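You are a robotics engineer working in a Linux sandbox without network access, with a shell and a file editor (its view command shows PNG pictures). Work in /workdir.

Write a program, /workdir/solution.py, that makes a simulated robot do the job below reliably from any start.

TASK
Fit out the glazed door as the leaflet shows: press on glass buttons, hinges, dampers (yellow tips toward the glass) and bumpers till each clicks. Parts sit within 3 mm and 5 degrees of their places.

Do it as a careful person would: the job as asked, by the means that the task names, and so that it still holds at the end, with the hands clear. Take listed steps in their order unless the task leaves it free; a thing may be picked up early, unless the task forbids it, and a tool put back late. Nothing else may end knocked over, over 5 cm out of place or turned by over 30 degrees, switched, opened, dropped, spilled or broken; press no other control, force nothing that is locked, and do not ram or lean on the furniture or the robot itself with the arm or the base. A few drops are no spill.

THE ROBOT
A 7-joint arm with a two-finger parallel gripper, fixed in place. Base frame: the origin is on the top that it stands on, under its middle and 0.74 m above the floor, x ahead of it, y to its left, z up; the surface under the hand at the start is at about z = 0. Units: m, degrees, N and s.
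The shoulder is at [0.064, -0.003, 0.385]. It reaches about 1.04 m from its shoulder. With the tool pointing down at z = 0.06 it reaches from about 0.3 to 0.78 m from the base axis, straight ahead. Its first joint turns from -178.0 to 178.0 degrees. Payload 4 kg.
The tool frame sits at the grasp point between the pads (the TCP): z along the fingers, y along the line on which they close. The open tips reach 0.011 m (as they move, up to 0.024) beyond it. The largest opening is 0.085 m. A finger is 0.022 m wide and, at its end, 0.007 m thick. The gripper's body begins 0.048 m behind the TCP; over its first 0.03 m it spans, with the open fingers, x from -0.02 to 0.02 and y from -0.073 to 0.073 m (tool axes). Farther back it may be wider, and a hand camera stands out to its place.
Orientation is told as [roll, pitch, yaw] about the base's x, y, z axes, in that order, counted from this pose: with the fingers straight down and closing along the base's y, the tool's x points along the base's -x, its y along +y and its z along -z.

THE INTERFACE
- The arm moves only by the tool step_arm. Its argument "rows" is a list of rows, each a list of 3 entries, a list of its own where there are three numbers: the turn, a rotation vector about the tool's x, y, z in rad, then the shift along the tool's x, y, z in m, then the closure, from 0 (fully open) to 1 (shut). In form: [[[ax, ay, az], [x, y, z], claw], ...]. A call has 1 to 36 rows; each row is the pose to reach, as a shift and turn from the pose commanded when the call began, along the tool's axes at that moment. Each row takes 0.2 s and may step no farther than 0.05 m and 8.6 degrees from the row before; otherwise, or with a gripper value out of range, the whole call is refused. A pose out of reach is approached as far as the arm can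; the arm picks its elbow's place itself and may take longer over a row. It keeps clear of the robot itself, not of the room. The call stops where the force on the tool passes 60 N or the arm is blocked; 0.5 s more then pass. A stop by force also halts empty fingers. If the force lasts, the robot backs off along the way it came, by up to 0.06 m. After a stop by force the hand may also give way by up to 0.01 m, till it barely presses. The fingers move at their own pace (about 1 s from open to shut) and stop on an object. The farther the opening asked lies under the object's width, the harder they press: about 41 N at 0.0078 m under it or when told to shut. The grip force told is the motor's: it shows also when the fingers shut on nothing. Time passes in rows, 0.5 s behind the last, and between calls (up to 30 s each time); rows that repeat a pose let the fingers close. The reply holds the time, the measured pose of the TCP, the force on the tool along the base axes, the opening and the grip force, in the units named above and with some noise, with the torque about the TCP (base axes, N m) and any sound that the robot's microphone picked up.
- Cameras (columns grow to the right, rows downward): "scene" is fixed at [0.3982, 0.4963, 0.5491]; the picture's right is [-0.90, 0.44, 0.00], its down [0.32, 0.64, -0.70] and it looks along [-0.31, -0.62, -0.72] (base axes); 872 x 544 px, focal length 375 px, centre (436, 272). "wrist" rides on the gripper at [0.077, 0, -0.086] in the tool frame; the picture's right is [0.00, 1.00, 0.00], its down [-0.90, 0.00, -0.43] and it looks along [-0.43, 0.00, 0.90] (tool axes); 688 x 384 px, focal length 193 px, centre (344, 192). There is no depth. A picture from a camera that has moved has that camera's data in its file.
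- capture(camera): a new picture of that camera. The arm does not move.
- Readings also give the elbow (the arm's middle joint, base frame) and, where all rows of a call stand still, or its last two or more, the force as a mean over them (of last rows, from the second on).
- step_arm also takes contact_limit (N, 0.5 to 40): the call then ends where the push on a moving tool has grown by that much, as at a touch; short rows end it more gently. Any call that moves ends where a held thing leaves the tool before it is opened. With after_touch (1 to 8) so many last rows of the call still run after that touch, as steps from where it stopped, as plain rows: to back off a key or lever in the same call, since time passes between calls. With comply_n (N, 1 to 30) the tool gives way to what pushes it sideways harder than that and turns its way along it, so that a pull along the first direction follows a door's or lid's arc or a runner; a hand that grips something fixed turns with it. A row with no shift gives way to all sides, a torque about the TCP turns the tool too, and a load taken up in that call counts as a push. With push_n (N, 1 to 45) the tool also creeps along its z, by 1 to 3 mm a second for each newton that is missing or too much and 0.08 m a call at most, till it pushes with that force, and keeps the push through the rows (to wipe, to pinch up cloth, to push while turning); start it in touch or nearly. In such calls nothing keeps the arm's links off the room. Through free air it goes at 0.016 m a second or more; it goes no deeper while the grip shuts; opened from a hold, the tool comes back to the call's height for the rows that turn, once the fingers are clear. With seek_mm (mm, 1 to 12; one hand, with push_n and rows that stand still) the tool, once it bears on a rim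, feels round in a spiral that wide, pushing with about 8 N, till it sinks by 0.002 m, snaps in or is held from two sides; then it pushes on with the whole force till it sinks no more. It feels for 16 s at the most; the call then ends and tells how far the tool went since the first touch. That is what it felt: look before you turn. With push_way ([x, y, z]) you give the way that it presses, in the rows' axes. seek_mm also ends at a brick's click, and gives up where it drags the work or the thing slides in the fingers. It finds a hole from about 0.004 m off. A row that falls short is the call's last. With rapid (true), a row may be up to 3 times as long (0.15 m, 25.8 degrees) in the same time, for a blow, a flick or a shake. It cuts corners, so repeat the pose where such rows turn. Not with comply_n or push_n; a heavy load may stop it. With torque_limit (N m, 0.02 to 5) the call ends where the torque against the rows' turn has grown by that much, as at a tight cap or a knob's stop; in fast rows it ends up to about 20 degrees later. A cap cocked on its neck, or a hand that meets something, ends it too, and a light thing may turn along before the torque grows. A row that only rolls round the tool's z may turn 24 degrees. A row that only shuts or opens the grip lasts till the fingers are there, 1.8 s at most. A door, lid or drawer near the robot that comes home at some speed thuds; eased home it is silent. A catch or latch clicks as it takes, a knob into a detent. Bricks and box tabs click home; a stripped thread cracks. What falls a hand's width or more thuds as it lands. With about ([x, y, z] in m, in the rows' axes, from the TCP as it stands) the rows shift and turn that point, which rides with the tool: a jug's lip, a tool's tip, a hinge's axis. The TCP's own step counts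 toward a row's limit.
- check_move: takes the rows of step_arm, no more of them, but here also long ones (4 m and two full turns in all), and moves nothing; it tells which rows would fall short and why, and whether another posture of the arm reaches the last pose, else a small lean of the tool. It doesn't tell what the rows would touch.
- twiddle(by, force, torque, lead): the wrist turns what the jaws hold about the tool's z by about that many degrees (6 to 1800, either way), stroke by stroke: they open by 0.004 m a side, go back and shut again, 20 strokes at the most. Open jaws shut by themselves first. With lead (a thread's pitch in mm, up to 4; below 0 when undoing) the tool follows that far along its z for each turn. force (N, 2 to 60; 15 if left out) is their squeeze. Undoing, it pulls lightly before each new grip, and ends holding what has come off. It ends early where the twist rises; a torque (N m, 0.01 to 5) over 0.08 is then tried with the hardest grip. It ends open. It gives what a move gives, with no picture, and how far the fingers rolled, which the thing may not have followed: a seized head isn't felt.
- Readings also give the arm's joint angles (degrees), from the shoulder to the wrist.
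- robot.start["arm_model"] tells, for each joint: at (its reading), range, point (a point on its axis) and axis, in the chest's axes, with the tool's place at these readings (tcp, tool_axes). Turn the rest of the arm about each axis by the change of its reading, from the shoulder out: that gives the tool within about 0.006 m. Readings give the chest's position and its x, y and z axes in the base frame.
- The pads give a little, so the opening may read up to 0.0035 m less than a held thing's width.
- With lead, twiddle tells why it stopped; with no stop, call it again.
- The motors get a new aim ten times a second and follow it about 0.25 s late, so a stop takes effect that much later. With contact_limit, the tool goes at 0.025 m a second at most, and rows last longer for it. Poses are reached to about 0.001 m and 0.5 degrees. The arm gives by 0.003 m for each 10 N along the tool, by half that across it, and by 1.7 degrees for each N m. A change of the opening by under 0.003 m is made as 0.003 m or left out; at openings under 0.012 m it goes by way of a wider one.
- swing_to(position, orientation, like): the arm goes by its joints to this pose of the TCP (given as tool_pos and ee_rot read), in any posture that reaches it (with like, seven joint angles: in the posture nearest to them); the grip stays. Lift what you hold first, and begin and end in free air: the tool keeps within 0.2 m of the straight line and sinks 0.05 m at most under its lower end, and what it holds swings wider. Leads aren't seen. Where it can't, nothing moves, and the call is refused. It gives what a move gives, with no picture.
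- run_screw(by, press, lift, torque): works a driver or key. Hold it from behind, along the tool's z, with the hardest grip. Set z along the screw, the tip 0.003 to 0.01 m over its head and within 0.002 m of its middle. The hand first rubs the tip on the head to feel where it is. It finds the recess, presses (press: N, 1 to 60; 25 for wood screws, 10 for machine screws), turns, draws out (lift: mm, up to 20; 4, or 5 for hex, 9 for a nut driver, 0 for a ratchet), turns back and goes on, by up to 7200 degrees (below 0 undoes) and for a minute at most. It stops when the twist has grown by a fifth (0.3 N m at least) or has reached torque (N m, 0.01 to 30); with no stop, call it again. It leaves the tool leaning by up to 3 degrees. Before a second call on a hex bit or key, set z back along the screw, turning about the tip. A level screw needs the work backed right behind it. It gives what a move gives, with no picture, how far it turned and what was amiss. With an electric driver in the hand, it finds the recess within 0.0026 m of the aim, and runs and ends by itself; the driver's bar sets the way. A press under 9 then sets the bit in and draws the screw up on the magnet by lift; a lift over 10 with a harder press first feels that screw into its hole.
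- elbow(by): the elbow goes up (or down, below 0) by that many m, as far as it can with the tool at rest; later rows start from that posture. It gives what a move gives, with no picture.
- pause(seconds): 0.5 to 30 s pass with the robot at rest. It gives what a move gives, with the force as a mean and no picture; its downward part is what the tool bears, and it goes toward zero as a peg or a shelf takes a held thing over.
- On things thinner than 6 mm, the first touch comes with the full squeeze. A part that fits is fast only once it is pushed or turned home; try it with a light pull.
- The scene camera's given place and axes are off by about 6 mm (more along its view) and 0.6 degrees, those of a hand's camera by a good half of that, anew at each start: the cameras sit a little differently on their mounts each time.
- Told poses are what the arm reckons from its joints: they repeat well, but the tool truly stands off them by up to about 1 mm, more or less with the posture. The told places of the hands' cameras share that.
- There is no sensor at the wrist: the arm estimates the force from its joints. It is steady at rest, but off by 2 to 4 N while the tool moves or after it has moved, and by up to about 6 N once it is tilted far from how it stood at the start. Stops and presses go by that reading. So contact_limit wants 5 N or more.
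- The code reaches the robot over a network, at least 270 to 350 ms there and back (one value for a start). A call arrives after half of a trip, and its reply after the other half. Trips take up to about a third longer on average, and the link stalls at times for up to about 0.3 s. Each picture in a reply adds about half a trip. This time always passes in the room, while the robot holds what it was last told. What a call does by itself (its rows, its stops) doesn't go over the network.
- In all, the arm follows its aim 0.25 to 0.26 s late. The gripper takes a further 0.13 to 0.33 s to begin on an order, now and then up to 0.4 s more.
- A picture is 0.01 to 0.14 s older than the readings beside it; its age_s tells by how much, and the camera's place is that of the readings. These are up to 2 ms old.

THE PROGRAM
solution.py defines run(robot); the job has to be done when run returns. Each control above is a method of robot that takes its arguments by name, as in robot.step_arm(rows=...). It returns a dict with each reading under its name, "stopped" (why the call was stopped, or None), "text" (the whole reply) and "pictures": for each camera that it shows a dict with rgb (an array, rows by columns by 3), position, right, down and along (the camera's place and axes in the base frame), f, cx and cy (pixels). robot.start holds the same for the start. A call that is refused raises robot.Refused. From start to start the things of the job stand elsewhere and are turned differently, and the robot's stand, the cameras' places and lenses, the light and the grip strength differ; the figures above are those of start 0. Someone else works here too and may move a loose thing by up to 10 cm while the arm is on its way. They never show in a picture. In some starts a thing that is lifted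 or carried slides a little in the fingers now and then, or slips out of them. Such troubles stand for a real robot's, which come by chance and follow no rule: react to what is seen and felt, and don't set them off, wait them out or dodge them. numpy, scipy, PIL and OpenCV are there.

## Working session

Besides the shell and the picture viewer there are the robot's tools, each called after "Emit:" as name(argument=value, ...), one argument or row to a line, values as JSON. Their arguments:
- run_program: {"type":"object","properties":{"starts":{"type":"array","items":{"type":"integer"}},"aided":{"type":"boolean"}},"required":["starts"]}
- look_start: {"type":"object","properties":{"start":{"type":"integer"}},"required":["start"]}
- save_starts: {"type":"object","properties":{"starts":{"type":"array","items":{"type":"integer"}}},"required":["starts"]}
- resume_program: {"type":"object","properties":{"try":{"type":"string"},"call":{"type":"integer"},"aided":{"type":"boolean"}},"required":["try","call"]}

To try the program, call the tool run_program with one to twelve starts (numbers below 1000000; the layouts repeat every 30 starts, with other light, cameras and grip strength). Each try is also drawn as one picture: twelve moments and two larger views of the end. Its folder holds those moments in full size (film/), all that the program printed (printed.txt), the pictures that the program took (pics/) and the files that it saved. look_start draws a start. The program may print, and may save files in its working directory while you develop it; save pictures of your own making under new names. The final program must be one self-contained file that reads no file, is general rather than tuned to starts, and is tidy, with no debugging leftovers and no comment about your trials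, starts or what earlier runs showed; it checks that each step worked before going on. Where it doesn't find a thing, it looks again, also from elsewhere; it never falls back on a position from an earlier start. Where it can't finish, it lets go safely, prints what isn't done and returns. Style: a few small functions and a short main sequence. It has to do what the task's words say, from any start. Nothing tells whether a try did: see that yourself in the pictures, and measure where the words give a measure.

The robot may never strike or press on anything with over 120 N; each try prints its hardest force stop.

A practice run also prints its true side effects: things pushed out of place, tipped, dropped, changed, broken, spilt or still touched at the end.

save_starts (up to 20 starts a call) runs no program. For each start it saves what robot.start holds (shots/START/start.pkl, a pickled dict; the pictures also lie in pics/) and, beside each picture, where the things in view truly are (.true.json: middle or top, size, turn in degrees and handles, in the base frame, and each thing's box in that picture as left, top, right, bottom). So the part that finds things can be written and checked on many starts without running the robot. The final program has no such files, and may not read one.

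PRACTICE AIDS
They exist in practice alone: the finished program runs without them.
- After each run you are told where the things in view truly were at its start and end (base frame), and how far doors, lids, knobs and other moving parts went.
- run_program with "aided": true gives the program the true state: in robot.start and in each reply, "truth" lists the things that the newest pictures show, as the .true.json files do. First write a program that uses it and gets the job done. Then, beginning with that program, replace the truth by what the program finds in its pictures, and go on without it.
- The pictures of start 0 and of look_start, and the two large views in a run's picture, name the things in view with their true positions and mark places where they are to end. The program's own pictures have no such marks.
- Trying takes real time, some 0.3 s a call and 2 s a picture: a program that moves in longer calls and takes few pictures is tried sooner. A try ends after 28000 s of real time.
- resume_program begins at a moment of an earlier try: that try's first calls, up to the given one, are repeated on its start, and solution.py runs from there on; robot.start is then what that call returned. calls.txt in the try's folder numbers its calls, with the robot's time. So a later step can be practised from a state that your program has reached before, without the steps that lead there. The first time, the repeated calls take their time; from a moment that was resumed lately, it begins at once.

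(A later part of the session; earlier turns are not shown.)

```bash
cd /workdir && cat src/a_geom.py src/b_arm.py src/c_view.py
```

```text
"""Fits out a glazed door: glass buttons, cup hinges, dampers and bumpers, in the leaflet's order.

Lengths are in metres, poses are 4 x 4 matrices, and the hand's pose is that of its fingertips.
"""
from collections import namedtuple
from copy import copy
from functools import partial
from itertools import product

import cv2
import numpy as np
from scipy import ndimage
from scipy.optimize import least_squares
from scipy.spatial import ConvexHull
from scipy.spatial.transform import Rotation

MM = 0.001
UP = np.array([0.0, 0.0, 1.0])


class Trouble(Exception):
    """A step that did not work out."""


class Dropped(Trouble):
    """A part that has left the fingers."""


# ---------------------------------------------------------------- geometry

def shift(*xyz):
    xyz = np.stack(np.broadcast_arrays(*xyz), -1) if len(xyz) == 3 else np.asarray(xyz[0], float)
    pose = np.tile(np.eye(4), xyz.shape[:-1] + (1, 1))
    pose[..., :3, 3] = xyz
    return pose


def spin(vector):
    vector = np.asarray(vector, float)
    pose = shift(np.zeros_like(vector))
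    pose[..., :3, :3] = Rotation.from_rotvec(vector.reshape(-1, 3)).as_matrix().reshape(vector.shape + (3,))
    return pose


def turn(axis, degrees):
    return spin(np.radians(degrees)[..., None] * np.eye(3)["xyz".index(axis)])


def nudge(step):
    """The pose of a shift and a rotation vector, six numbers in all."""
    return shift(step[..., :3]) @ spin(step[..., 3:])


def inverse(pose):
    return np.linalg.inv(pose)


def origin(pose):
    return pose[..., :3, 3]


def carry(pose, points):
    return points @ np.swapaxes(pose[..., :3, :3], -1, -2) + pose[..., None, :3, 3]


def unit(vector):
    return vector / np.maximum(np.linalg.norm(vector, axis=-1, keepdims=True), 1e-12)


def distance(a, b):
    return np.linalg.norm(np.subtract(a, b), axis=-1)


def angle(a, b):
    return np.degrees(np.arccos(np.clip((unit(a) * unit(b)).sum(-1), -1, 1)))


def bearing(points):
    return np.degrees(np.arctan2(points[..., 1], points[..., 0]))


def grid(*axes):
    return [a.ravel() for a in np.meshgrid(*axes, indexing="ij")]


def combine(first, second):
    return (first.reshape(-1, 1, 4, 4) @ second.reshape(1, -1, 4, 4)).reshape(-1, 4, 4)


def box(x, y, z, frame=np.eye(4)):
    """A solid block from its spans in millimetres, as its middle's pose and its half sizes."""
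    spans = np.array([x, y, z]) * MM
    return frame @ shift(spans.mean(1)), np.abs(spans[:, 1] - spans[:, 0]) / 2


def clearance(centres, radii, boxes):
    """The least gap between each set of balls and the boxes; below zero where they overlap."""
    least = np.full(centres.shape[:-2], np.inf)
    for pose, half in boxes:
        out = np.abs((centres - origin(pose)) @ pose[:3, :3]) - half
        gap = np.linalg.norm(np.maximum(out, 0), axis=-1) + np.minimum(out.max(-1), 0) - radii
        least = np.minimum(least, gap.min(-1, initial=np.inf))
    return least


def grown(boxes, margin):
    return [(pose, half + margin) for pose, half in boxes]

# ---------------------------------------------------------------- the arm

TCP_TO_TIP = 0.025
WRIST_TO_TIP = 0.3345
OPEN = 0.085
NOTHING = np.zeros((0, 3))
DOWN = np.diag([-1.0, 1.0, -1.0, 1.0])
PLATE = box((-102, 123), (-131, 217), (70, 103))
FOOT = [box((-85, 85), (-36, 36), (0, 70), shift(0.06, 0, 0) @ turn("z", a)) for a in (0, 45, 90, 135)]
POST = [box((-28, 28), (-12, 12), (100, 880), shift(-0.056, 0.17, 0) @ turn("z", a)) for a in (0, 45, 90, 135)]
COLUMN = box((10, 110), (-50, 50), (100, 430))
HEAD = box((-85, 38), (105, 235), (785, 890))
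STAND = [PLATE, HEAD] + FOOT + POST
Way = namedtuple("Way", "cost poses joints")


def hand_balls(opening):
    """Balls that wrap the fingers, the gripper's body and its fittings, with a margin on all but the pads."""
    half = opening / 2 / MM
    back = max(0.0, opening / MM - 30) ** 2 / 230
    balls = [(x, side * (half + y), -z - back, 1) for side in (-1, 1) for x in (-10, 0, 10)
             for y in (1, 6.5) for z in (1, 9, 18, 28, 38)]
    balls += [(x, side * y, z, r) for side in (-1, 1) for x in (-8, 8) for y, z, r in
              ((half + 11, -48 - back, 12), (half + 20, -64, 14), (0.25 * half + 48, -86, 15), (22, -92, 16), (45, -108, 15))]
    balls += [(0, 0, z, 44) for z in (-145, -175, -205, -235, -265)] + [(0, 0, -300, 56), (0, 0, -335, 60)]
    balls += [(81, 0, -130, 27), (55, 0, -140, 18)] + [(62, y, -181, 25) for y in (-30, 0, 30)]
    balls += [(-45, y, z, 18) for y in (-12, 12) for z in (-122, -143)]
    balls = np.array(balls) * MM
    return balls[:, :3], balls[:, 3]


class Arm:
    """Kinematics, clearance checks and the robot's moves."""

    def __init__(self, robot):
        self.robot, self.closure, self.clicks, self.load = robot, 0.0, 0, NOTHING
        model, chest = robot.start["arm_model"], np.array(robot.start["chest position"])
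        self.axes, self.pivots = unit(np.array(model["axis"])), np.array(model["point"]) + chest
        self.tool = shift(np.array(model["tcp"]) + chest)
        self.tool[:3, :3] = Rotation.from_matrix(np.array(model["tool_axes"]).T).as_matrix()
        links = self.links(-np.array(model["at"]))
        self.tool = links[6] @ self.tool @ shift(0, 0, TCP_TO_TIP)
        self.pivots = carry(links, self.pivots[:, None])[:, 0]
        self.axes = (links[:, :3, :3] @ self.axes[..., None])[..., 0]
        self.wrist, self.limits = origin(self.tool @ shift(0, 0, -WRIST_TO_TIP)), np.array(model["range"])
        self.note(robot.start)

    def note(self, reply):
        self.reply, self.joints = reply, np.array(reply["joint angles"])
        turned = spin(Rotation.from_euler("xyz", reply["ee_rot"], degrees=True).as_rotvec())
        self.pose = shift(reply["tool_pos"]) @ turned @ DOWN @ shift(0, 0, TCP_TO_TIP)
        self.width = reply["grip_width"]
        self.clicks += any(word in str(reply.get("heard")) for word in ("snap", "click"))
        if len(self.load) and self.width < 0.005:
            self.load = NOTHING
            raise Dropped("the part has left the fingers")

    def links(self, joints):
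        pose, poses = np.eye(4), []
        for k in range(joints.shape[-1]):
            step = spin(np.radians(joints[..., k, None]) * self.axes[k])
            step[..., :3, 3] = self.pivots[k] - step[..., :3, :3] @ self.pivots[k]
            pose = pose @ step
            poses.append(pose)
        return np.stack(poses, -3)

    def hands(self, joints):
        return self.links(joints)[..., 6, :, :] @ self.tool

    def reach(self, joints, point, target):
        """Bends the shoulder and the elbow till the point, which rides on the forearm, is at the target."""
        joints, moving = joints.copy(), [0, 1, 3]
        for _ in range(9):
            links = self.links(joints[..., :4])[..., moving, :, :]
            place = carry(links[..., 2, :, :], point[..., None, :])
            axes = (links[..., :3, :3] @ self.axes[moving, :, None])[..., 0]
            rates, miss = np.cross(axes, place - carry(links, self.pivots[moving, None])[..., 0, :]), target - place[..., 0, :]
            step = np.linalg.solve(rates @ np.swapaxes(rates, -1, -2) + 1e-4 * np.eye(3), rates @ miss[..., None])
            joints[..., moving] += np.clip(np.degrees(step[..., 0]), -25, 25)
        return joints, np.linalg.norm(miss, axis=-1)

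    def solve(self, poses, swivel, flipped):
        """Joint angles for each pose with the given elbow swivel and wrist side, and their room to the limits."""
        wrist = origin(poses @ shift(0, 0, -WRIST_TO_TIP))
        joints = np.zeros(wrist.shape[:-1] + (4,)) + (0, 35, 0, 100)
        joints[..., 2] = swivel
        joints[..., 0] = bearing(wrist - self.pivots[1]) + 0.6 * joints[..., 2]
        joints, miss = self.reach(joints, self.wrist, wrist)
        rest = (inverse(self.links(joints)[..., 3, :, :]) @ poses @ inverse(self.tool))[..., :3, :3]
        side = np.where(flipped, -1, 1) * np.ones(rest.shape[:-2])
        sense = np.sign(self.axes[[4, 5, 6], [2, 1, 2]])
        side = side * sense[1]
        hand = np.stack([np.arctan2(side * rest[..., 1, 2], side * rest[..., 0, 2]),
                         side * np.arccos(np.clip(rest[..., 2, 2], -1, 1)),
                         np.arctan2(side * rest[..., 2, 1], -side * rest[..., 2, 0])], -1)
        joints = np.concatenate([joints, np.degrees(hand) * sense], -1)
        room = np.minimum(joints - self.limits[:, 0], self.limits[:, 1] - joints) - (8, 4, 8, 2, 15, 6, 12)
        return joints, np.where(miss < 2 * MM, room.min(-1), -90)

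    def arm_gap(self, joints, boxes):
        points = np.array([self.pivots[1], self.pivots[3], self.wrist])
        points = carry(self.links(joints[..., :4])[..., [0, 2, 3], :, :], points[:, None])[..., 0, :]
        along = np.linspace(0.2, 1, 7)[:, None]
        centres = [points[..., k:k + 1, :] * (1 - along) + points[..., k + 1:k + 2, :] * along for k in (0, 1)]
        return clearance(np.concatenate(centres, -2), 0.065, boxes + STAND)

    def hand_gap(self, poses, opening, boxes):
        centres, radii = hand_balls(opening)
        return clearance(carry(poses, centres), radii, boxes + STAND + [COLUMN])

    def postures(self, paths, boxes):
        """For each path of hand poses: the best joint angles to begin it with, and their cost (inf if none do)."""
        swivel, flipped = grid([-60, -30, 0, 30, 60], [False, True])
        poses = np.repeat(paths[:, None], len(swivel), 1)
        joints, room = self.solve(poses, swivel[:, None], flipped[:, None])
        jumps = np.abs(np.diff(joints, axis=2)).max((2, 3), initial=0)
        first = joints[:, :, 0]
        cost = (np.abs(swivel) / 60 + np.abs(first[..., 4]) / 90 + np.abs(first - self.joints).max(-1) / 200
                + np.clip(1 - np.abs(joints[..., 5]).min(-1) / 20, 0, 1) + np.clip(1 - room.min(-1) / 8, 0, 1))
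        good = (room.min(-1) > 0) & (jumps < 70)
        good[good] = self.arm_gap(joints[good], boxes).min(-1) > 0
        cost[~good] = np.inf
        best = cost.argmin(1)
        return first[np.arange(len(paths)), best], cost.min(1)

    def choose(self, paths, costs, opening, boxes):
        """The cheapest of the paths that the hand and the arm can follow, as a Way."""
        order, best = np.argsort(costs)[:np.isfinite(costs).sum()], Way(np.inf, None, None)
        for chunk in np.array_split(order, max(1, len(order) // 100)):
            if not len(chunk) or costs[chunk[0]] >= best.cost:
                break
            chunk = chunk[self.hand_gap(paths[chunk], opening, boxes).min(-1) > 0]
            if len(chunk):
                joints, effort = self.postures(paths[chunk], boxes)
                k = np.argmin(costs[chunk] + effort)
                best = min(best, Way(costs[chunk[k]] + effort[k], paths[chunk[k]], joints[k]), key=lambda way: way.cost)
        return best

    def detours(self, goal):
        """Rows of joint angles that lead to the goal: straight first, then with the fingertips on arcs ever higher up."""
        ends = np.array([self.joints, goal])
        tips, span = origin(self.hands(ends)), np.abs(goal - self.joints).max()
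        yield np.linspace(*ends, 2 + int(span / 70))
        parts = np.linspace(0.05, 0.95, 2 + int(max(span / 50, distance(*tips) / 0.25)))[:, None]
        joints = ends[0] + parts * (ends[1] - ends[0])
        points = origin(inverse(self.links(joints)[:, 3]) @ self.hands(joints))
        polar = np.c_[bearing(tips), distance(tips[:, :2], 0), tips[:, 2]]
        heading, radius, level = (polar[0] + parts * (polar[1] - polar[0])).T
        for height, pull in product((0.08, 0.11, 0.14, 0.18, 0.24, 0.32, 0.42), (0, 1)):
            out = radius + pull * (0.46 - radius) * np.sin(np.pi * parts[:, 0]) ** 0.5
            targets = origin(turn("z", heading) @ shift(out, 0, np.maximum(level, height)))
            yield np.vstack([ends[0], np.clip(self.reach(joints, points, targets)[0], *(self.limits + (3, -3)).T), goal])

    def route(self, goal, boxes):
        """Joint angles to pass on the way to the goal, keeping clear of the boxes; a load is carried low."""
        margin, found = 0.02 if len(self.load) else 0.04, []
        for corners in self.detours(goal):
            steps = np.concatenate([np.linspace(a, b, 3 + int(np.abs(b - a).max() / 3)) for a, b in zip(corners, corners[1:])])
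            poses = self.hands(steps)
            tips = origin(poses)
            gap = np.min([self.hand_gap(poses, self.width, boxes), 3 * self.arm_gap(steps, boxes),
                          clearance(carry(poses, self.load), 0, boxes + STAND)], 0)
            wanted = np.minimum(gap[0] + 0.3 * distance(tips, tips[0]), gap[-1] + 0.3 * distance(tips, tips[-1]))
            lack = max(0, (np.minimum(margin, wanted - 0.004) - gap).max())
            rise = max(0, tips[:, 2].max() - tips[[0, -1], 2].max() - 0.02) if len(self.load) else 0
            if gap.min() > min(gap[0], 0) - 0.004:
                found.append((10 * lack + rise, corners))
            if found and found[-1][0] == 0:
                break
        if not found:
            raise Trouble("no clear route")
        return min(found, key=lambda entry: entry[0])[1][1:]

    def swing(self, joints, pose=None, splits=3):
        """Swings to these joint angles; a swing that is refused is made in two halves."""
        pose = self.hands(joints) if pose is None else pose
        tcp = pose @ shift(0, 0, -TCP_TO_TIP)
        angles = Rotation.from_matrix((tcp @ DOWN)[:3, :3]).as_euler("xyz", degrees=True)
        try:
            self.note(self.robot.swing_to(position=origin(tcp).tolist(), orientation=angles.tolist(), like=joints.tolist()))
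        except self.robot.Refused as refusal:
            if not splits:
                raise Trouble(f"a swing was refused: {refusal}") from None
            self.swing((self.joints + joints) / 2, None, splits - 1)
            self.swing(joints, pose, splits - 1)
        if splits and "left the tool" in str(self.reply["stopped"]):
            self.swing(joints, pose, splits - 1)
        if distance(origin(self.pose), origin(pose)) > 0.01:
            raise Trouble("a swing fell short")

    def travel(self, way, boxes):
        """Swings to the first pose of the way."""
        if way.poses is None:
            raise Trouble("no clear way for the arm")
        for joints in self.route(way.joints, boxes)[:-1]:
            self.swing(joints)
        self.swing(way.joints, way.poses[0])

    def move(self, pose, pace=0.03, rest=1, **options):
        """Moves the fingertips along a straight line; tells whether they got there."""
        to_tcp = shift(0, 0, -TCP_TO_TIP)
        step = inverse(self.pose) @ pose
        twist = Rotation.from_matrix(step[:3, :3]).as_rotvec()
        count = int(min(30, 1 + max(np.linalg.norm(origin(step)) / pace, np.degrees(np.linalg.norm(twist)) / 6)))
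        rows = []
        for part in [*np.linspace(0, 1, count + 1)[1:], *[1.0] * rest]:
            tcp = inverse(to_tcp) @ nudge(np.r_[origin(step), twist] * part) @ to_tcp
            rows.append([(twist * part).tolist(), origin(tcp).tolist(), self.closure])
        self.note(self.robot.step_arm(rows=rows, **options))
        return not self.reply["stopped"] and distance(origin(self.pose), origin(pose)) < 0.003

    def settle(self, pose):
        for _ in range(3):
            if distance(origin(self.pose), origin(pose)) > 0.3 * MM:
                self.move(pose)

    def stay(self, rows=1, **options):
        self.note(self.robot.step_arm(rows=[[[0, 0, 0], [0, 0, 0], self.closure]] * rows, **options))

    def grip(self, opening):
        self.closure = float(np.clip(1 - opening / OPEN, 0, 1))
        self.stay()


# ---------------------------------------------------------------- pictures

class View:
    """One picture with its camera; mount is the correction of the camera's told pose."""

    def __init__(self, picture, mount=np.zeros(6), hand=None, opening=OPEN):
        self.rgb, self.focal, self.hand = picture["rgb"], picture["f"], hand
        self.centre = np.array([picture["cx"], picture["cy"]]) - 0.5
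        self.told = shift(picture["position"])
        self.told[:3, :3] = Rotation.from_matrix(np.array([picture[k] for k in ("right", "down", "along")]).T).as_matrix()
        self.pose = self.told @ nudge(mount)
        self.tone = np.log(cv2.GaussianBlur(self.rgb.astype(np.float32), (0, 0), 0.6) + 6)
        self.free = np.ones(self.rgb.shape[:2], np.float32)
        if hand is not None:
            self.cover_hand(opening / 2 / MM)
        self.linear, self.blurs = np.dstack([cv2.GaussianBlur(self.rgb.astype(np.float32), (0, 0), 0.5), self.free]), {}

    def blurred(self, span):
        """The tones, blurred for edges of that width, with the mask of what the hand leaves free."""
        if span not in self.blurs:
            self.blurs[span] = np.dstack([cv2.GaussianBlur(self.tone, (0, 0), 0.45 * span), self.free])
        return self.blurs[span]

    def cover_hand(self, half):
        back = max(0.0, 2 * half - 30) ** 2 / 230
        hulls = [list(product((-21, 21), (-42, 42), (-100, -76)))]
        for side in (-1, 1):
            hulls.append(list(product((-11.5, 11.5), (side * (half - 0.5), side * (half + 9)), (0.5 - back, -40 - back))))
            knuckle = list(product((-15, 15), (side * (half + 1), side * (half + 20)), (-36 - back,)))
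            hulls.append(knuckle + list(product((-21, 21), (side * 6, side * 76), (-96,))))
            hulls.append(knuckle + list(product((-16, 16), (side * (half + 38),), (-52 - back, -96))))
        for hull in hulls:
            self.paint(hull, 0)
        if half < 14:
            self.paint(list(product((-11, 11), (-half + 0.5, half - 0.5), (5, -34))), 1)

    def paint(self, corners, value):
        pixels = self.project(carry(self.hand, np.array(corners) * MM)).astype(np.float32)
        cv2.fillConvexPoly(self.free, np.round(cv2.convexHull(pixels)).astype(np.int32), value)

    def project(self, points, pose=None):
        pose = self.pose if pose is None else pose
        local = (points - origin(pose)) @ pose[:3, :3]
        return local[..., :2] / np.maximum(local[..., 2:], 0.01) * self.focal + self.centre

    def ray(self, pixels):
        slope = (np.asarray(pixels, float) - self.centre) / self.focal
        return unit(slope @ self.pose[:3, :2].T + self.pose[:3, 2])

    def ground(self, pixels, height):
        ray = self.ray(pixels)
        return origin(self.pose) + ray * (height - self.pose[2, 3]) / np.minimum(ray[..., 2:], -0.01)

    def flat(self, image, frame, size, cell):
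        """The image as seen square on to the frame's x-y plane: rows follow y, columns x."""
        x, y = (np.arange(-round(s / cell / 2), round(s / cell / 2) + 1) * cell for s in size)
        points = carry(frame, np.stack([*np.meshgrid(x, y), np.zeros((len(y), len(x)))], -1))
        return sample(image, self.project(points))


def sample(image, pixels):
    """Bilinear values of the image at the pixels; zero outside."""
    places = np.clip(pixels, -9, 9999).astype(np.float32).reshape(-1, 2)
    count = len(places)
    places = np.pad(places, ((0, 1024 - count % 1024), (0, 0))).reshape(-1, 1024, 2)
    values = cv2.remap(image, places, None, cv2.INTER_LINEAR)
    return values.reshape((-1,) + image.shape[2:])[:count].reshape(pixels.shape[:-1] + image.shape[2:])


def ramp(value, low, high):
    return np.clip((value - low) / (high - low), 0, 1)


# ---------------------------------------------------------------- the door

DOOR_TOP = 0.034
BUTTON_HOLES = [(x, y) for x in (0.14, -0.14) for y in (0.045, -0.045)]
CUP_HOLES = [(0.115, -0.1175), (-0.115, -0.1175)]
BUMPER_HOLES = [(0.17, 0.12), (-0.17, 0.12)]
SMALL_HOLES = ([(x, y, 0.005) for x, y in BUTTON_HOLES] + [(x, y, 0.008) for x, y in BUMPER_HOLES]
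               + [(x + side, y + 0.0095, 0.008) for x, y in CUP_HOLES for side in (-0.0225, 0.0225)])


def door_boxes(door):
    """The bench, the door in its jig, and the strip behind it where the leaflet and the wall are."""
    bench = door @ shift(0, 0, -DOOR_TOP)
    spans = [((-1500, 1500), (-1000, 1000), (-100, 0)), ((-212, 212), (-212, 162), (0, 15)),
             ((-190, 190), (-140, 140), (0, 34.5)), ((-208, 208), (-32, 32), (0, 30)), ((-42, 42), (-160, 160), (0, 30)),
             ((94, 136), (-196, -170), (0, 38.5)), ((-136, -94), (-196, -170), (0, 38.5)),
             ((-1500, 1500), (390, 600), (0, 2000)), ((-800, -560), (255, 400), (0, 200)), ((540, 800), (230, 400), (0, 80))]
    leaflet = box((-290, 290), (-100, 0), (0, 320), bench @ shift(0, 0.185, 0) @ turn("x", -27.0) @ turn("z", 180.0))
    return [box(*span, bench) for span in spans] + [leaflet]


def spot_door(views):
    """A rough pose of the door's top: its frame is greener than the jig, and the label on its hinge side is blue."""
    cell, centre = 0.005, shift(0.35, 0, DOOR_TOP)
    seen, hues = 0, 0
    for view in views:
        r, g, b = cv2.split(view.tone)
        layers = view.flat(cv2.merge([view.free * (view.tone.max(-1) > 3.7), g - r, b - r]), centre, (1.2, 1.6), cell)
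        weight, hue = layers[..., :1], layers[..., 1:]
        around = cv2.blur(weight * hue, (15, 15)) / (cv2.blur(weight, (15, 15))[..., None] + 1e-3)
        seen, hues = seen + weight, hues + weight * np.tanh((hue - around) / (0.08, 0.5))
    green, blue = cv2.split((hues / np.maximum(seen, 1)).astype(np.float32))
    points = np.stack([*np.meshgrid(*[np.arange(-54, 55) * cell] * 2), np.zeros((109, 109))], -1)
    best = (-1, None)
    for yaw in np.arange(0, 360, 1.5):
        x, y, _ = np.moveaxis(carry(turn("z", -yaw), points), -1, 0)
        beyond = np.maximum(np.abs(x) - 0.19, np.abs(y) - 0.14)
        rim = -np.clip(beyond / cell, -1, 1) * (np.abs(beyond) < 0.02) / 1800
        label = ((np.abs(x) < 0.025) & (np.abs(y + 0.112) < 0.015)) / 200
        score = cv2.filter2D(green, -1, rim.astype(np.float32)) + cv2.filter2D(blue, -1, label.astype(np.float32))
        row, column = np.unravel_index(score.argmax(), score.shape)
        place = shift((column - score.shape[1] // 2) * cell, (row - score.shape[0] // 2) * cell, 0)
        best = max(best, (score.max(), centre @ place @ turn("z", yaw)), key=lambda entry: entry[0])
    return best[1]


def spot_hole(view, frame, diameter, radius):
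    """The pixel of the middle of a dark hole that lies within the radius of the frame's origin, or None."""
    cell, size = 0.25 * MM, 2 * radius + 2 * diameter
    green, free = (view.flat(layer, frame, (size, size), cell) for layer in (view.rgb[..., 1].astype(np.float32), view.free))
    paint = np.percentile(green, 70)
    labels, count = ndimage.label(green < 0.62 * paint)
    for k in range(1, count + 1):
        blob = labels == k
        around = ndimage.binary_dilation(blob, iterations=6)
        if not 0.55 < blob.sum() * cell ** 2 / (np.pi / 4 * diameter ** 2) < 1.3 or free[around].min() < 1:
            continue
        rim = np.median(green[around & ~ndimage.binary_dilation(blob, iterations=4)])
        if rim < 0.75 * paint:
            continue
        weight = ramp(green, 0.85 * rim, 0.45 * paint)
        y, x = (np.array(ndimage.center_of_mass(weight * around)) - len(green) // 2) * cell
        if np.hypot(x, y) < radius:
            return view.project(origin(frame @ shift(x, y, 0)))
    return None


def gauge_door(views, door, radius):
    """The door's pose and the camera's mount that best explain where the small holes appear."""
    sights = [(view, np.array([x, y, 0]), spot_hole(view, door @ shift(x, y, 0), diameter, radius))
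              for view in views for x, y, diameter in SMALL_HOLES]
    sights = [sight for sight in sights if sight[2] is not None]
    if len(sights) < 12:
        raise Trouble("too few of the door's holes were seen")
    spread = np.array([0.004] * 3 + [0.007] * 3 + [0.02, 0.02, 0.002, 0.1])

    def moved(x):
        return door @ nudge(np.r_[x[6:9], 0, 0, x[9]])

    def misses(x):
        pose, mount = moved(x), nudge(x[:6])
        return np.concatenate([view.project(carry(pose, hole[None])[0], view.told @ mount) - pixel
                               for view, hole, pixel in sights] + [0.3 * x / spread])

    fit = least_squares(misses, np.zeros(10), x_scale=spread, loss="soft_l1", f_scale=0.5)
    return moved(fit.x), fit.x[:6]
```

```bash
cd /workdir && cat src/d_parts.py
```

```text
# ---------------------------------------------------------------- the parts' shapes

WHITE, RED, YELLOW, GREY, STEEL, DARK, WOOD, GREEN = np.array([
    (-0.5, 0, 2.5), (8, -8, 0), (1, 1, -2), (-5, 0, 5), (-2, -1, 3.5), (-2, -2, 1), (3, 3, -4.5), (-6, 6, 0)], np.float32)
FREE, LYING, FLAT = (0.01, 0.01, 0.01, 0.3, 0.3, 0.3), (0.01, 0.01, 2e-4, 0.005, 0.005, 0.3), (0.01, 0.01, 1e-5, 1e-5, 1e-5, 0.3)


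def slab(x, y, z):
    return np.array(list(product(x, y, z)), float)


def lathe(*profile):
    """The corners of a round solid about z, from pairs of radius and height."""
    around = np.radians(np.arange(0, 360, 15))
    return np.array([(r * np.cos(a), r * np.sin(a), z) for r, z in profile for a in around])


class Shape:
    """The edges of a few convex solids, each given by its corners in millimetres and by the way
    in which its colour differs from what is around it."""

    def __init__(self, *solids, spacing=3):
        edges, self.planes = [], []
        for index, (corners, paint) in enumerate(solids):
            hull = ConvexHull(corners * MM)
            self.planes.append(np.unique(hull.equations.round(6), axis=0))
            for face, k in product(range(hull.nsimplex), range(3)):
                normals = hull.equations[[face, hull.neighbors[face, k]], :3]
                a, b = hull.points[np.delete(hull.simplices[face], k)]
                if face < hull.neighbors[face, k] and angle(*normals) > 1:
                    count = int(np.ceil(distance(a, b) / (spacing * MM)))
                    edges += [(a + (b - a) * (n + 0.5) / count, (b - a) / count, normals, paint, index) for n in range(count)]
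        self.points, self.runs, self.normals, self.paints, self.owners = map(np.array, zip(*edges))
        self.sharp = angle(self.normals[:, 0], self.normals[:, 1]) > 48
        self.corners = np.concatenate([corners for corners, _ in solids]) * MM
        self.sunk = -1
        self.blocks = [box(*zip(corners.min(0), corners.max(0))) for corners, _ in solids]
        self.middle = (self.corners.min(0) + self.corners.max(0)) / 2

    def seated(self):
        """The shape without what lies below its seat."""
        shape = copy(self)
        shape.sunk = -0.1 * MM
        return shape

    def boxes(self, pose):
        return [(pose @ place, half) for place, half in self.blocks]

    def outline(self, view, pose):
        """The visible edges: their places, outward directions in the picture, weights, and expected steps in tone."""
        rays = origin(inverse(pose) @ view.pose) - self.points
        facing = (self.normals * rays[:, None]).sum(-1) > 0
        shown = np.flatnonzero(((facing[:, 0] != facing[:, 1]) | facing[:, 0] & self.sharp) & (self.points[:, 2] > self.sunk))
        points, rays, paints = self.points[shown], unit(rays[shown]), self.paints[shown]
        keep, alone = np.ones((2, len(shown)), bool)
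        for index, planes in enumerate(self.planes):
            rate = rays @ planes[:, :3].T + 1e-9
            reach = -(points @ planes[:, :3].T + planes[:, 3] - 2e-5) / rate
            near, far = np.where(rate < 0, reach, -9).max(1), np.where(rate > 0, reach, 9).min(1)
            meets = (near < far) & (self.owners[shown] != index)
            keep &= ~(meets & (far > 0.3 * MM))
            alone &= ~(meets & (paints == self.paints[self.owners == index][0]).all(1))
        shown, alone = shown[keep], alone[keep]
        points, normals, facing = self.points[shown], self.normals[shown], facing[shown]
        crease = facing.all(1, keepdims=True)
        across = normals[:, 1] + np.where(crease, -1, 1) * normals[:, 0]
        pixels = view.project(carry(pose, np.array([points, points + self.runs[shown], points + across * MM])))
        along = pixels[1] - pixels[0]
        outward = unit(along[:, ::-1] * (1, -1))
        outward *= np.sign((outward * (pixels[2] - pixels[0])).sum(1, keepdims=True))
        light = np.clip(normals @ pose[2, :3], 0, 1) * facing
        shading = light[:, :1] - light[:, 1:]
        weights = np.linalg.norm(along, axis=1) * (np.where(alone & ~crease[:, 0], 0.6, 0.06) + 0.6 * np.abs(shading[:, 0]))
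        return carry(pose, points), outward, weights, np.where(crease, 1.5 * shading, self.paints[shown] * alone[:, None])


def contrast(tones, paints):
    """How much each spot looks like the expected edge, from the tones on its four sides: up to one, and zero by chance."""
    step = tones[0] - tones[1]
    across, along = (step ** 2).sum(-1), ((tones[2] - tones[3]) ** 2).sum(-1)
    return 0.85 * (across - along) / (across + along + 0.01) + 0.15 * np.tanh((step * paints).sum(-1))


def evidence(views, shape, pose, offsets, span):
    """How well the shape's edges fit the pictures, for each offset of the pose; span is the edges' blur in pixels."""
    total, weight = 0, 1e-6
    for view in views:
        points, outward, weights, paints = shape.outline(view, pose)
        every = slice(None, None, 1 + len(points) // 60 if len(offsets) > 1 else 1)
        pixels, outward = view.project(points[every] + offsets[:, None]), outward[every] * span
        along = outward[:, ::-1] * (1, -1)
        tones = sample(view.blurred(span), pixels + np.array([-outward, outward, -along, along])[:, None])
        seen = weights[every] / weights[every].sum() * (np.minimum(tones[0, ..., 3], tones[1, ..., 3]) > 0.95)
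        total = total + (seen * contrast(tones[..., :3], paints[every])).sum(-1)
        weight = weight + np.maximum(seen.sum(-1), 0.75)
    return total / weight


def refine(views, shape, pose, spread=FREE, axes=np.eye(4), reaches=(5, 4, 3, 2, 2, 1.5, 1.5)):
    """Moves the pose till its edges lie on those in the pictures. The spread tells how freely it may
    shift along and turn about the given axes."""
    moves, gone = np.diag(spread), np.zeros(6)
    for reach in reaches:
        pivot = pose @ shift(shape.middle)
        pivot[:3, :3] = axes[:3, :3]
        trials = pivot @ nudge(moves * 1e-3) @ inverse(pivot)
        steps = np.arange(-reach, reach + 0.1, 0.25)
        rates, misses, trust = [], [], []
        for view in views:
            points, outward, weights, paints = shape.outline(view, pose)
            pixels = view.project(points)
            line = pixels + np.r_[steps, steps[-1] + 0.25 * np.arange(1, 7)][:, None, None] * outward - 0.75 * outward
            values = sample(view.linear, line)
            level = values[..., :3].mean(0) + 6
            change = (values[:-6, :, :3] - values[6:, :, :3]) / level
            strength = np.linalg.norm(change, axis=-1) + 0.5 * (change * paints).sum(-1)
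            strength = np.maximum(strength, 0) * (np.minimum(values[:-6, :, 3], values[6:, :, 3]) > 0.95)
            best = (strength * np.exp(-(steps[:, None] / reach) ** 2)).argmax(0)
            peak = strength ** 4 * (np.abs(steps[:, None] - steps[best]) < 0.8) + 1e-12
            strength = strength[best, np.arange(len(best))]
            misses.append(steps @ peak / peak.sum(0))
            rates.append(((view.project(carry(trials, points)) - pixels) * outward).sum(-1).T * 1e3)
            trust.append(weights * strength ** 2 / (strength ** 2 + 0.02) * 0.5)
        rates, misses, trust = (np.concatenate(each) for each in (rates, misses, trust))
        step = np.zeros(6)
        for _ in range(4):
            weighted = rates.T * trust / (1 + ((misses - rates @ step) / (0.35 * reach)) ** 2)
            step = np.linalg.solve(weighted @ rates + np.eye(6), weighted @ misses - gone)
        gone = gone + step
        pose = pivot @ nudge(step @ moves) @ inverse(pivot) @ pose
    return pose


def rests(*pairs):
    """The ways in which a part can lie, from pairs of pitch and roll; upright comes first."""
    return np.array([turn("x", pitch) @ turn("y", roll) for pitch, roll in pairs])


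def pinch(width, along, height, axes=np.eye(4)):
    """A way to hold a part: the width across the axes' x, and the patch between these spans of y and z."""
    return Pinch(width * MM, carry(axes, np.stack(grid([0], np.linspace(*along, 3), np.linspace(*height, 9)), -1) * MM), axes)


Pinch = namedtuple("Pinch", "width patch axes")
Kind = namedtuple("Kind", "name shape round rests mark trust pinches depth slack press glides")
Part = namedtuple("Part", "kind pose score")

WING = [(31, 5), (31, 14), (28, 17), (10, 18.5), (16, -3)]
BUTTON = Kind(
    "glass button", Shape((lathe((13, 0), (13, 8), (10, 10)), WHITE), (lathe((2.5, -10), (2.5, 0)), WHITE)),
    round=True, rests=rests((0, 0), (44, 0), (90, 0), (180, 0)), mark=(WHITE, 0.012, (0, 0, 8)), trust=0.55,
    pinches=[pinch(26, (0, 0), (0, 8)), pinch(20, (0, 0), (-2, 2), turn("y", 90))],
    depth=0.010, slack=0.005, press=(0, (0, 0, 10)), glides=(0, 0))
BUMPER = Kind(
    "bumper", Shape((lathe((7, 0), (7, 6), (4.5, 9)), RED), (lathe((3.1, -9), (3.9, -8), (3.9, 0)), RED), spacing=1.5),
    round=True, rests=rests((0, 0), (71, 0), (90, 0), (134, 0), (180, 0)), mark=(RED, 0.007, (0, 0, 1)), trust=0.45,
    pinches=[pinch(14, (0, 0), (0, 6)), pinch(18, (0, 0), (-2.5, 2.5), turn("y", 90))],
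    depth=0.009, slack=0.006, press=(0, (0, 0, 9)), glides=(0, 0))
DAMPER = Kind(
    "damper", Shape((slab((-10.5, 10.5), (-19, 19), (0, 12)), GREY),
                    *[(slab((side * 8.5, side * 10.5), (-17, 17), (-7, 0)), GREY) for side in (-1, 1)],
                    (carry(turn("x", -90), lathe((4.7, 19), (4.7, 29.6))) + (0, 0, 8), YELLOW)),
    round=False, rests=rests((0, 0), (18, 0), (-18, 0), (0, 90), (0, -90), (90, 0), (0, 180)),
    mark=(YELLOW, 0.005, (0, 25, 8)), trust=0.42,
    pinches=[pinch(22, (-7, 7), (0, 12)), pinch(49, (-4, 4), (4, 12), shift(0, 0.0053, 0) @ turn("z", 90))],
    depth=0.007, slack=0, press=(0, (0, 0, 13)), glides=(0, 0.003, -0.003, 0.006, -0.006))
HINGE = Kind(
    "hinge", Shape((lathe((17.4, -12), (17.4, 1)), STEEL), (slab((-8, 8), (-80.5, -24.5), (4, 18)), STEEL),
                   (slab((-3.5, 3.5), (-59.3, -36.3), (18, 18.05)), DARK),
                   *[(np.array([(side * x, y, z) for x, y in WING for z in (0, 1.5)]), STEEL) for side in (-1, 1)]),
    round=False, rests=rests((13, 0), (0, 0), (25, 0), (13, 25), (13, -25), (180, 0)), mark=(STEEL, 0.016, (0, 4, 0)), trust=0.4,
    pinches=[pinch(16, (-43, -29), (4, 18))], depth=0.012, slack=0, press=(0.038, (0, 6, 1.5)), glides=(0, 0))
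SEATS = ([(BUTTON, shift(x, y, 0)) for x, y in BUTTON_HOLES] + [(HINGE, shift(x, y, 0)) for x, y in CUP_HOLES]
         + [(DAMPER, shift(x, y - 0.0518, 0.018)) for x, y in CUP_HOLES] + [(BUMPER, shift(x, y, 0)) for x, y in BUMPER_HOLES])
DOOR = Shape((slab((-190, 190), (-140, 140), (-19, 0)), GREEN), spacing=4)
PEG_BLOCK = Shape((slab((-55, 55), (-80, 80), (0, 18)), WOOD), spacing=8)
HINGE_BOARD = Shape((slab((-75, 75), (-110, 110), (0, 8)), WOOD), (slab((-70, 70), (-85, -65), (8, 24)), RED), spacing=8)


# ---------------------------------------------------------------- finding things

def floor_height(points, boxes):
    """The height of the highest low box under each point."""
    height = np.full(points.shape[:-1], -0.01)
    for pose, half in boxes:
        top = pose[2, 3] + half[2]
        if top < 0.045:
            over = (np.abs((points - origin(pose)) @ pose[:3, :2]) < half[:2]).all(-1)
            height = np.where(over, np.maximum(height, top), height)
    return height


def views_of(views, point, count):
    """The views that show the point best."""
    around = point + np.array([(0.02, 0, 0), (-0.02, 0, 0), (0, 0.02, 0), (0, -0.02, 0), (0, 0, 0)])
    rank = [(1 - sample(view.free, view.project(around)).mean() + distance(origin(view.pose), point), k)
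            for k, view in enumerate(views) if sample(view.free, view.project(point)) > 0.5]
    return [views[k] for _, k in sorted(rank)[:count]]


def blobs(view, flatten, paint):
    """How much each spot of the flattened view has more of the paint than the ring around it."""
    blurred, seen = cv2.split(cv2.GaussianBlur(flatten(np.dstack([view.tone @ paint, view.free])), (0, 0), 1.3))
    ring = [np.roll(np.where(seen > 0.98, blurred, -9), np.round([7 * np.cos(a), 7 * np.sin(a)]).astype(int), (0, 1))
            for a in np.radians(np.arange(0, 360, 30))]
    ring = np.sort(ring, 0)
    return (blurred - ring[-3]) * (seen > 0.98) * (ring[3] > -9)


def tangles(view, flatten):
    """How densely edges run in all directions round each spot of the flattened view; bare steel has no steady colour."""
    x, y = (cv2.Sobel(view.blurred(1.2)[..., :3], -1, *order) / 8 for order in ((1, 0), (0, 1)))
    moments = np.dstack([(x * x).sum(-1), (y * y).sum(-1), (x * y).sum(-1)])
    moments *= (cv2.erode(view.free, np.ones((7, 7)), borderValue=0) / (moments[..., 0] + moments[..., 1] + 0.005))[..., None]
    xx, yy, xy = cv2.split(cv2.GaussianBlur(flatten(cv2.GaussianBlur(moments, (0, 0), 2)), (0, 0), 2.8))
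    return xx + yy - np.hypot(xx - yy, 2 * xy)


def seeds(view, kind, boxes):
    """Places in the view that look like the kind's mark, and how strongly."""
    paint, radius, _ = kind.mark
    cell, level = radius / 3, shift(*view.ground(view.centre, 0.015))
    flatten = partial(view.flat, frame=level, size=(0.7, 0.7), cell=cell)
    strength = tangles(view, flatten) if kind is HINGE else blobs(view, flatten, paint)
    rows, columns = np.nonzero((strength > 0.25) & (strength == ndimage.maximum_filter(strength, 7)))
    pixels = view.project(carry(level, (np.c_[columns, rows, 0 * rows] - (len(strength) // 2, len(strength) // 2, 0)) * cell))
    places = view.ground(pixels, 0.012 + floor_height(view.ground(pixels, 0.025), boxes)[:, None])
    return [(value, place) for value, place in zip(strength[rows, columns], places)
            if distance(place, origin(view.pose)) < 0.42]


def starting_poses(views, shape, guesses, offsets, span, count):
    """The guesses that fit the views best, each moved by its best offset."""
    scores = np.array([evidence(views, shape, guess, offsets, span) for guess in guesses])
    return [shift(offsets[scores[k].argmax()]) @ guesses[k] for k in np.argsort(-scores.max(1))[:count]]


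def match(views, shape, pose):
    return evidence(views, shape, pose, np.zeros((1, 3)), 1.2)[0]


def hues(views, pose, corners):
    """By how much red exceeds green, and green blue, at these corners in each view."""
    tones = np.array([sample(view.tone, view.project(carry(pose, corners * MM))) for view in views])
    return tones[..., 0] - tones[..., 1], tones[..., 1] - tones[..., 2]


def tip_shown(views, pose):
    """How much of the tip of a damper in this pose is yellow."""
    _, yellow = hues(views, pose, carry(turn("x", -90), lathe((3.3, 21), (3.3, 28))) + (0, 0, 8))
    return ramp(yellow, 0.4, 0.7).mean()


def head_shown(views, pose):
    """How much of the head of a bumper in this pose is reddish brown."""
    red, yellow = hues(views, pose, lathe((5, 1), (5, 6)))
    return (ramp(red, 0.05, 0.25) * ramp(yellow, 0.9, 0.6)).mean()


def face_shown(views, pose):
    """How well the upper face of a button in this pose is as it should be: plain, or with the peg on it."""
    upright = pose[2, 2] > 0
    points = carry(pose, np.stack(grid(*[np.linspace(-4, 4, 7)] * 2, 10 if upright else -2), -1) * MM)
    tones = [sample(view.tone, view.project(points))[:, 1].reshape(7, 7) for view in views]
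    rough = np.median([np.hypot(*np.gradient(tone)).max() for tone in tones])
    return 1 if abs(pose[2, 2]) < 0.9 else ramp(rough, 0.08, 0.03) if upright else ramp(rough, 0.03, 0.08)


def rate(views, kind, pose, boxes):
    """How well a part in this pose explains the views, less what speaks against it; an upright peg may be in a hole."""
    def sunk(corners):
        return max(0, -clearance(carry(pose, corners), 0, boxes) - 0.0025)

    shape, doubt = kind.shape, 40 * sunk(kind.shape.corners)
    if kind.round and pose[2, 2] > 0.97 and pose[2, 3] > 0.012 and doubt > 0.1:
        shape, doubt = shape.seated(), 0.1 + 40 * sunk(shape.corners[shape.corners[:, 2] >= 0])
    shown = {BUTTON.name: face_shown, DAMPER.name: tip_shown, BUMPER.name: head_shown}.get(kind.name, lambda *_: 1)
    return match(views, shape, pose) * (0.5 + 0.5 * shown(views, pose)) - doubt


def fit_part(views, kind, place, boxes, hint=None):
    """The part of that kind whose mark is near the place. With a hint of its pose the views are close ones,
    which may show it in a pose that is not a rest."""
    shape, yaws = kind.shape, turn("z", np.arange(0, 360, 30 if kind.round else 15))
    turned = [rest[None] if kind.round and abs(rest[2, 2]) > 0.99 else yaws @ rest for rest in kind.rests]
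    reach, count = (0.022, 9) if kind is HINGE else (0.007, 5)
    floors = floor_height(place + np.stack(grid(*[(-0.015, 0, 0.015)] * 2, [0]), -1), boxes)
    heights = np.unique(np.r_[floors, max(floors.max() - kind.depth * kind.round, floors.min())].round(3))
    starts = []
    for guesses, levels in product(turned, [heights] if hint is None else heights):
        offsets = np.stack(grid(*[np.linspace(-reach, reach, count)] * 2, levels), -1)
        guesses = shift(place) @ guesses @ shift(-np.array(kind.mark[2]) * MM)
        guesses[:, 2, 3] -= carry(guesses, shape.corners)[..., 2].min(1)
        starts += starting_poses(views, shape, guesses, offsets, *(2, 1) if hint is None else (3, 2))
    poses = [refine(views, shape, pose, LYING) for pose in starts]
    parts = sorted((Part(kind, pose, rate(views, kind, pose, boxes)) for pose in poses), key=lambda part: -part.score)
    if hint is not None:
        poses = [refine(views, shape, pose) for pose in [hint] + [part.pose for part in parts[:5]]]
        parts += [Part(kind, pose, rate(views, kind, pose, boxes) - 0.04) for pose in poses]
    return max(parts, key=lambda part: part.score)


def sure(part):
    return part.score > part.kind.trust


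def middle(part):
    return origin(part.pose @ shift(part.kind.shape.middle))


def mark(part):
    return origin(part.pose @ shift(np.array(part.kind.mark[2]) * MM))


def settled(part):
    """The part, stood quite straight where it is nearly so."""
    if part.kind is HINGE or abs(part.pose[2, 2]) < np.cos(np.radians(9)):
        return part
    straighten = spin(np.cross(part.pose[:3, 2], UP * np.sign(part.pose[2, 2])))
    pivot = shift(origin(part.pose @ shift(part.kind.pinches[0].patch.mean(0))))
    return part._replace(pose=pivot @ straighten @ inverse(pivot) @ part.pose)


def touches(part, points, margin):
    return clearance(np.reshape(points, (-1, 3)), margin, part.kind.shape.boxes(part.pose)) < 0


def overlaps(part, others):
    return any(touches(other, [mark(part), middle(part)], 0.002) for other in others)


def find_parts(views, kind, wanted, boxes, known, allowed):
    """The likely parts of that kind in the views, the surest first, leaving out those that are known."""
    tried, parts = [], []
    for _, place in sorted((seed for view in views for seed in seeds(view, kind, boxes)), key=lambda seed: -seed[0]):
        found = [part for part in parts if sure(part)]
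        if len(tried) >= 25 or len(found) >= wanted:
            break
        showing = views_of(views, place, 2)
        if (showing and allowed(place) and not any(touches(part, place, 0.005) for part in found + known)
                and all(distance(place[:2], other[:2]) > kind.mark[1] + 0.004 for other in tried)):
            tried.append(place)
            parts.append(fit_part(showing, kind, place, boxes))
    parts = sorted((part for part in parts if part.score > 0.7 * kind.trust), key=lambda part: -part.score)
    return [part for k, part in enumerate(parts) if not overlaps(part, parts[:k] + known)]


def find_board(views, shape, near):
    """The pose of a board that lies near the given pose."""
    offsets = np.stack(grid(*[np.arange(-0.11, 0.111, 0.0055)] * 2, [0]), -1)
    views = [view for view in views if distance(origin(view.pose)[:2], origin(near)[:2]) < 0.3]
    starts = starting_poses(views, shape, near @ turn("z", np.arange(-32, 33, 4)), offsets, 4, 4)
    return max((refine(views, shape, pose, FLAT) for pose in starts), key=lambda pose: match(views, shape, pose))
```

```bash
cd /workdir && cat src/e_look.py
```

```text
# ---------------------------------------------------------------- looking

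CLOSE_SPOTS = [(0.06, 0.06, 0.055), (0.06, -0.06, 0.055), (-0.015, 0, 0.055)]
DOOR_LOOKS = [((0.13, -0.08, 0), (0, -1), 0), ((0.15, 0.07, 0), (1, 0), 0), ((0, 0.04, 0.08), (0, 1), 0),
              ((-0.15, 0.07, 0), (-1, 1), 15), ((-0.13, -0.08, 0), (0, 1), 30)]


def attitudes(leans, yaw_step):
    """Hand orientations that lean by the given angles in all directions, and each one's lean."""
    lean, toward, yaw = grid(leans, np.arange(0, 360, 45), np.arange(0, 360, yaw_step))
    keep = (lean > 0) | (toward == 0)
    lean, toward, yaw = lean[keep], toward[keep], yaw[keep]
    return turn("z", toward) @ turn("y", lean) @ turn("z", yaw - toward) @ DOWN, lean


class Bench:
    """What is known of the door and the things around it, and the ways to look at them."""

    def __init__(self, arm):
        self.arm, self.mount, self.door, self.lookout, self.skew = arm, np.zeros(6), None, None, None
        self.boards, self.loose, self.done, self.bad_grasps = [], [], [], []

    def on_table(self, x, y):
        """The pose on the table at these door coordinates."""
        return self.door @ shift(x, y, -DOOR_TOP)

    def floors(self):
        return door_boxes(self.door) + self.boards

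    def fitted(self):
        return [Part(kind, self.door @ seat, 1) for kind, seat in self.done]

    def known(self):
        return [part for part in self.loose if sure(part)] + self.fitted()

    def boxes(self, room=0):
        """All that is in the way, with so much room kept beside the jig and the boards."""
        parts = [each for part in self.known() for each in part.kind.shape.boxes(part.pose)]
        return grown(self.floors(), np.array([room, room, 0])) + grown(parts, 0.001)

    def picture(self):
        picture = self.arm.robot.capture(camera="wrist")["pictures"]["wrist"]
        return View(picture, self.mount, self.arm.pose, self.arm.width)

    def plan_look(self, target, spots, heading=None, leans=(0, 15, 30, 45)):
        """A way for the hand to have the target at each of the spots of its own frame in turn."""
        turned, lean = attitudes(leans, 20)
        back = np.array([0, 0.025, 0.05])
        paths = shift(target) @ turned[:, None, None] @ shift(0, 0, -back)[:, None] @ shift(-np.array(spots))
        cost = lean[:, None] / 20 + back * 40
        if heading is not None:
            cost = cost + angle(turned[:, :3, 0], heading)[:, None] / 20
        return self.arm.choose(paths.reshape(-1, len(spots), 4, 4), cost.ravel(), OPEN, grown(self.boxes() + STAND, 0.015))

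    def pictures(self, way):
        self.arm.travel(way, self.boxes())
        if self.arm.closure:
            self.arm.grip(OPEN)
        views = []
        for pose in way.poses:
            self.arm.move(pose, rest=2)
            views.append(self.picture())
        return views

    def look(self, *aim):
        return self.pictures(self.plan_look(*aim))

    def find_door(self):
        """Finds the door from above, then gauges it and the hand's camera by the door's small holes."""
        start = self.arm.robot.start["pictures"]
        far, near = [View(start["scene"]), View(start["wrist"], hand=self.arm.pose)], []
        for height in (0.15, 0.24, 0.2):
            try:
                self.door = spot_door(far + near)
                near += self.look(origin(self.door), [(0.02, 0, height)], -self.door[:3, 1])
                self.door = spot_door(near)
                for place, heading, lean in DOOR_LOOKS:
                    near += self.look(origin(self.door @ shift(*place)), [(0.05, 0, height - 0.1)],
                                      self.door[:3, :2] @ heading, range(lean, 50, 15))
                door, mount = gauge_door(near, self.door, 0.014)
                for view in near:
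                    view.pose = view.told @ nudge(mount)
                self.door, self.mount = gauge_door(near, door, 0.003)
                self.lookout = self.plan_look(origin(self.door), [(0.02, 0, 0.15)], -self.door[:3, 1])
                self.skew = inverse(find_board(self.pictures(self.lookout), DOOR, self.door)) @ self.door
                return
            except Trouble as trouble:
                print(f"Looking again: {trouble}.")
        raise Trouble("the door was not found")

    def follow_door(self):
        """Keeps track of the door, which may shift under a push, by its outline from one and the same viewpoint."""
        self.door = find_board(self.pictures(self.lookout), DOOR, self.door) @ self.skew

    def within(self, points, everywhere):
        """Which points are on the open bench: beside the jig, or anywhere that a part may fall."""
        x, y, _ = np.moveaxis(carry(inverse(self.door), points.reshape(-1, 3)), -1, 0)
        inside = (np.abs(x) < 0.68 + 0.06 * everywhere) & (y > -0.38 - 0.1 * everywhere) & (y < 0.26 + 0.04 * everywhere)
        return inside & ((np.abs(x) > 0.212) | (y < -0.212) | everywhere) & (distance(points[..., :2], (0.06, 0)) > 0.09)

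    def scan(self, wanted, reach):
        """Pictures that between them show all of the bench that is wanted, from no farther than the reach."""
        cells, views = origin(self.on_table(*grid(np.arange(-0.72, 0.73, 0.04), np.arange(-0.46, 0.3, 0.04)))), []
        cells = cells[wanted(cells) & (distance(cells, 0) < 0.86) & (clearance(cells[:, None] + 0.08 * UP, 0, STAND) > 0)]
        while len(cells):
            crowd = (distance(cells[:, None], cells) < 0.13).sum(1)
            target = cells[np.argmax(crowd - 25 * distance(cells[:, :2], self.arm.pose[:2, 3]))]
            left = distance(cells, target) > 0.06
            try:
                views += self.look(target, [(0.08, 0, reach - 0.19)])
                clear = cv2.erode(views[-1].free, np.ones((31, 31)), borderValue=0)
                left &= (sample(clear, views[-1].project(cells)) < 1) | (distance(cells, origin(views[-1].pose)) > reach)
            except Trouble:
                pass
            cells = cells[left]
        return views

    def survey(self, everywhere):
        """Finds the boards and the loose parts."""
        allowed = partial(self.within, everywhere=everywhere)
        views = self.scan(allowed, 0.35)
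        self.boards, self.loose = [], []
        for shape, x in ((PEG_BLOCK, 0.325), (HINGE_BOARD, -0.335)):
            self.boards += grown(shape.boxes(find_board(views, shape, self.on_table(x, -0.075))), np.array([0.001, 0.001, 0]))
        for kind in (BUTTON, DAMPER, HINGE, BUMPER):
            wanted = sum(each is kind for each, _ in SEATS) - sum(each is kind for each, _ in self.done)
            self.loose += find_parts(views, kind, wanted, self.floors(), self.known(), allowed) if wanted else []

    def search(self, kind, centre):
        """Likely parts of that kind in ever wider rings round the centre."""
        def ring(points, inner, outer):
            span = distance(points[..., :2], centre[:2])
            return self.within(points, True) & (span >= inner) & (span < outer)

        views = []
        for inner, outer in ((0, 0.13), (0.13, 0.26)):
            views += self.scan(partial(ring, inner=inner, outer=outer), 0.32)
            yield from find_parts(views, kind, 1, self.floors(), self.known(), partial(ring, inner=0, outer=outer + 0.04))[:2]

    def guesses(self, kind):
        """Where to look for a part: where one was last seen, round about there, and at last anywhere."""
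        for part in [part for part in self.loose if part.kind is kind][:4]:
            yield part
            if sure(part):
                yield from self.search(kind, middle(part))
        self.survey(True)
        yield from [part for part in self.loose if part.kind is kind][:4]

    def examine(self, guess):
        """The part at or near the guess, as seen from close by; the guess leaves the list of loose parts."""
        try:
            views = self.look(middle(guess), CLOSE_SPOTS)
        except Trouble:
            return guess._replace(score=0)
        self.loose = [part for part in self.loose if part is not guess]
        found = find_parts(views, guess.kind, 1, self.floors(), self.known(),
                           lambda place: distance(place[:2], middle(guess)[:2]) < 0.06)
        guess = next(filter(sure, found), guess)
        return fit_part(views, guess.kind, mark(guess), self.floors(), guess.pose)

    def locate(self, kind):
        """A loose part of that kind: the first that is plainly one, else the likeliest."""
        seen = []
        for guess in self.guesses(kind):
            if sure(guess) or not overlaps(guess, seen + self.known()):
                part = self.examine(guess)
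                seen += [] if overlaps(part, self.fitted()) else [part]
                if any(map(sure, seen)):
                    break
        best = max(seen, key=lambda part: part.score, default=None)
        if best is None or best.score < 0.7 * kind.trust:
            raise Trouble(f"no {kind.name} was found")
        self.loose = [part for part in self.loose if not overlaps(part, [best])]
        return settled(best)
```

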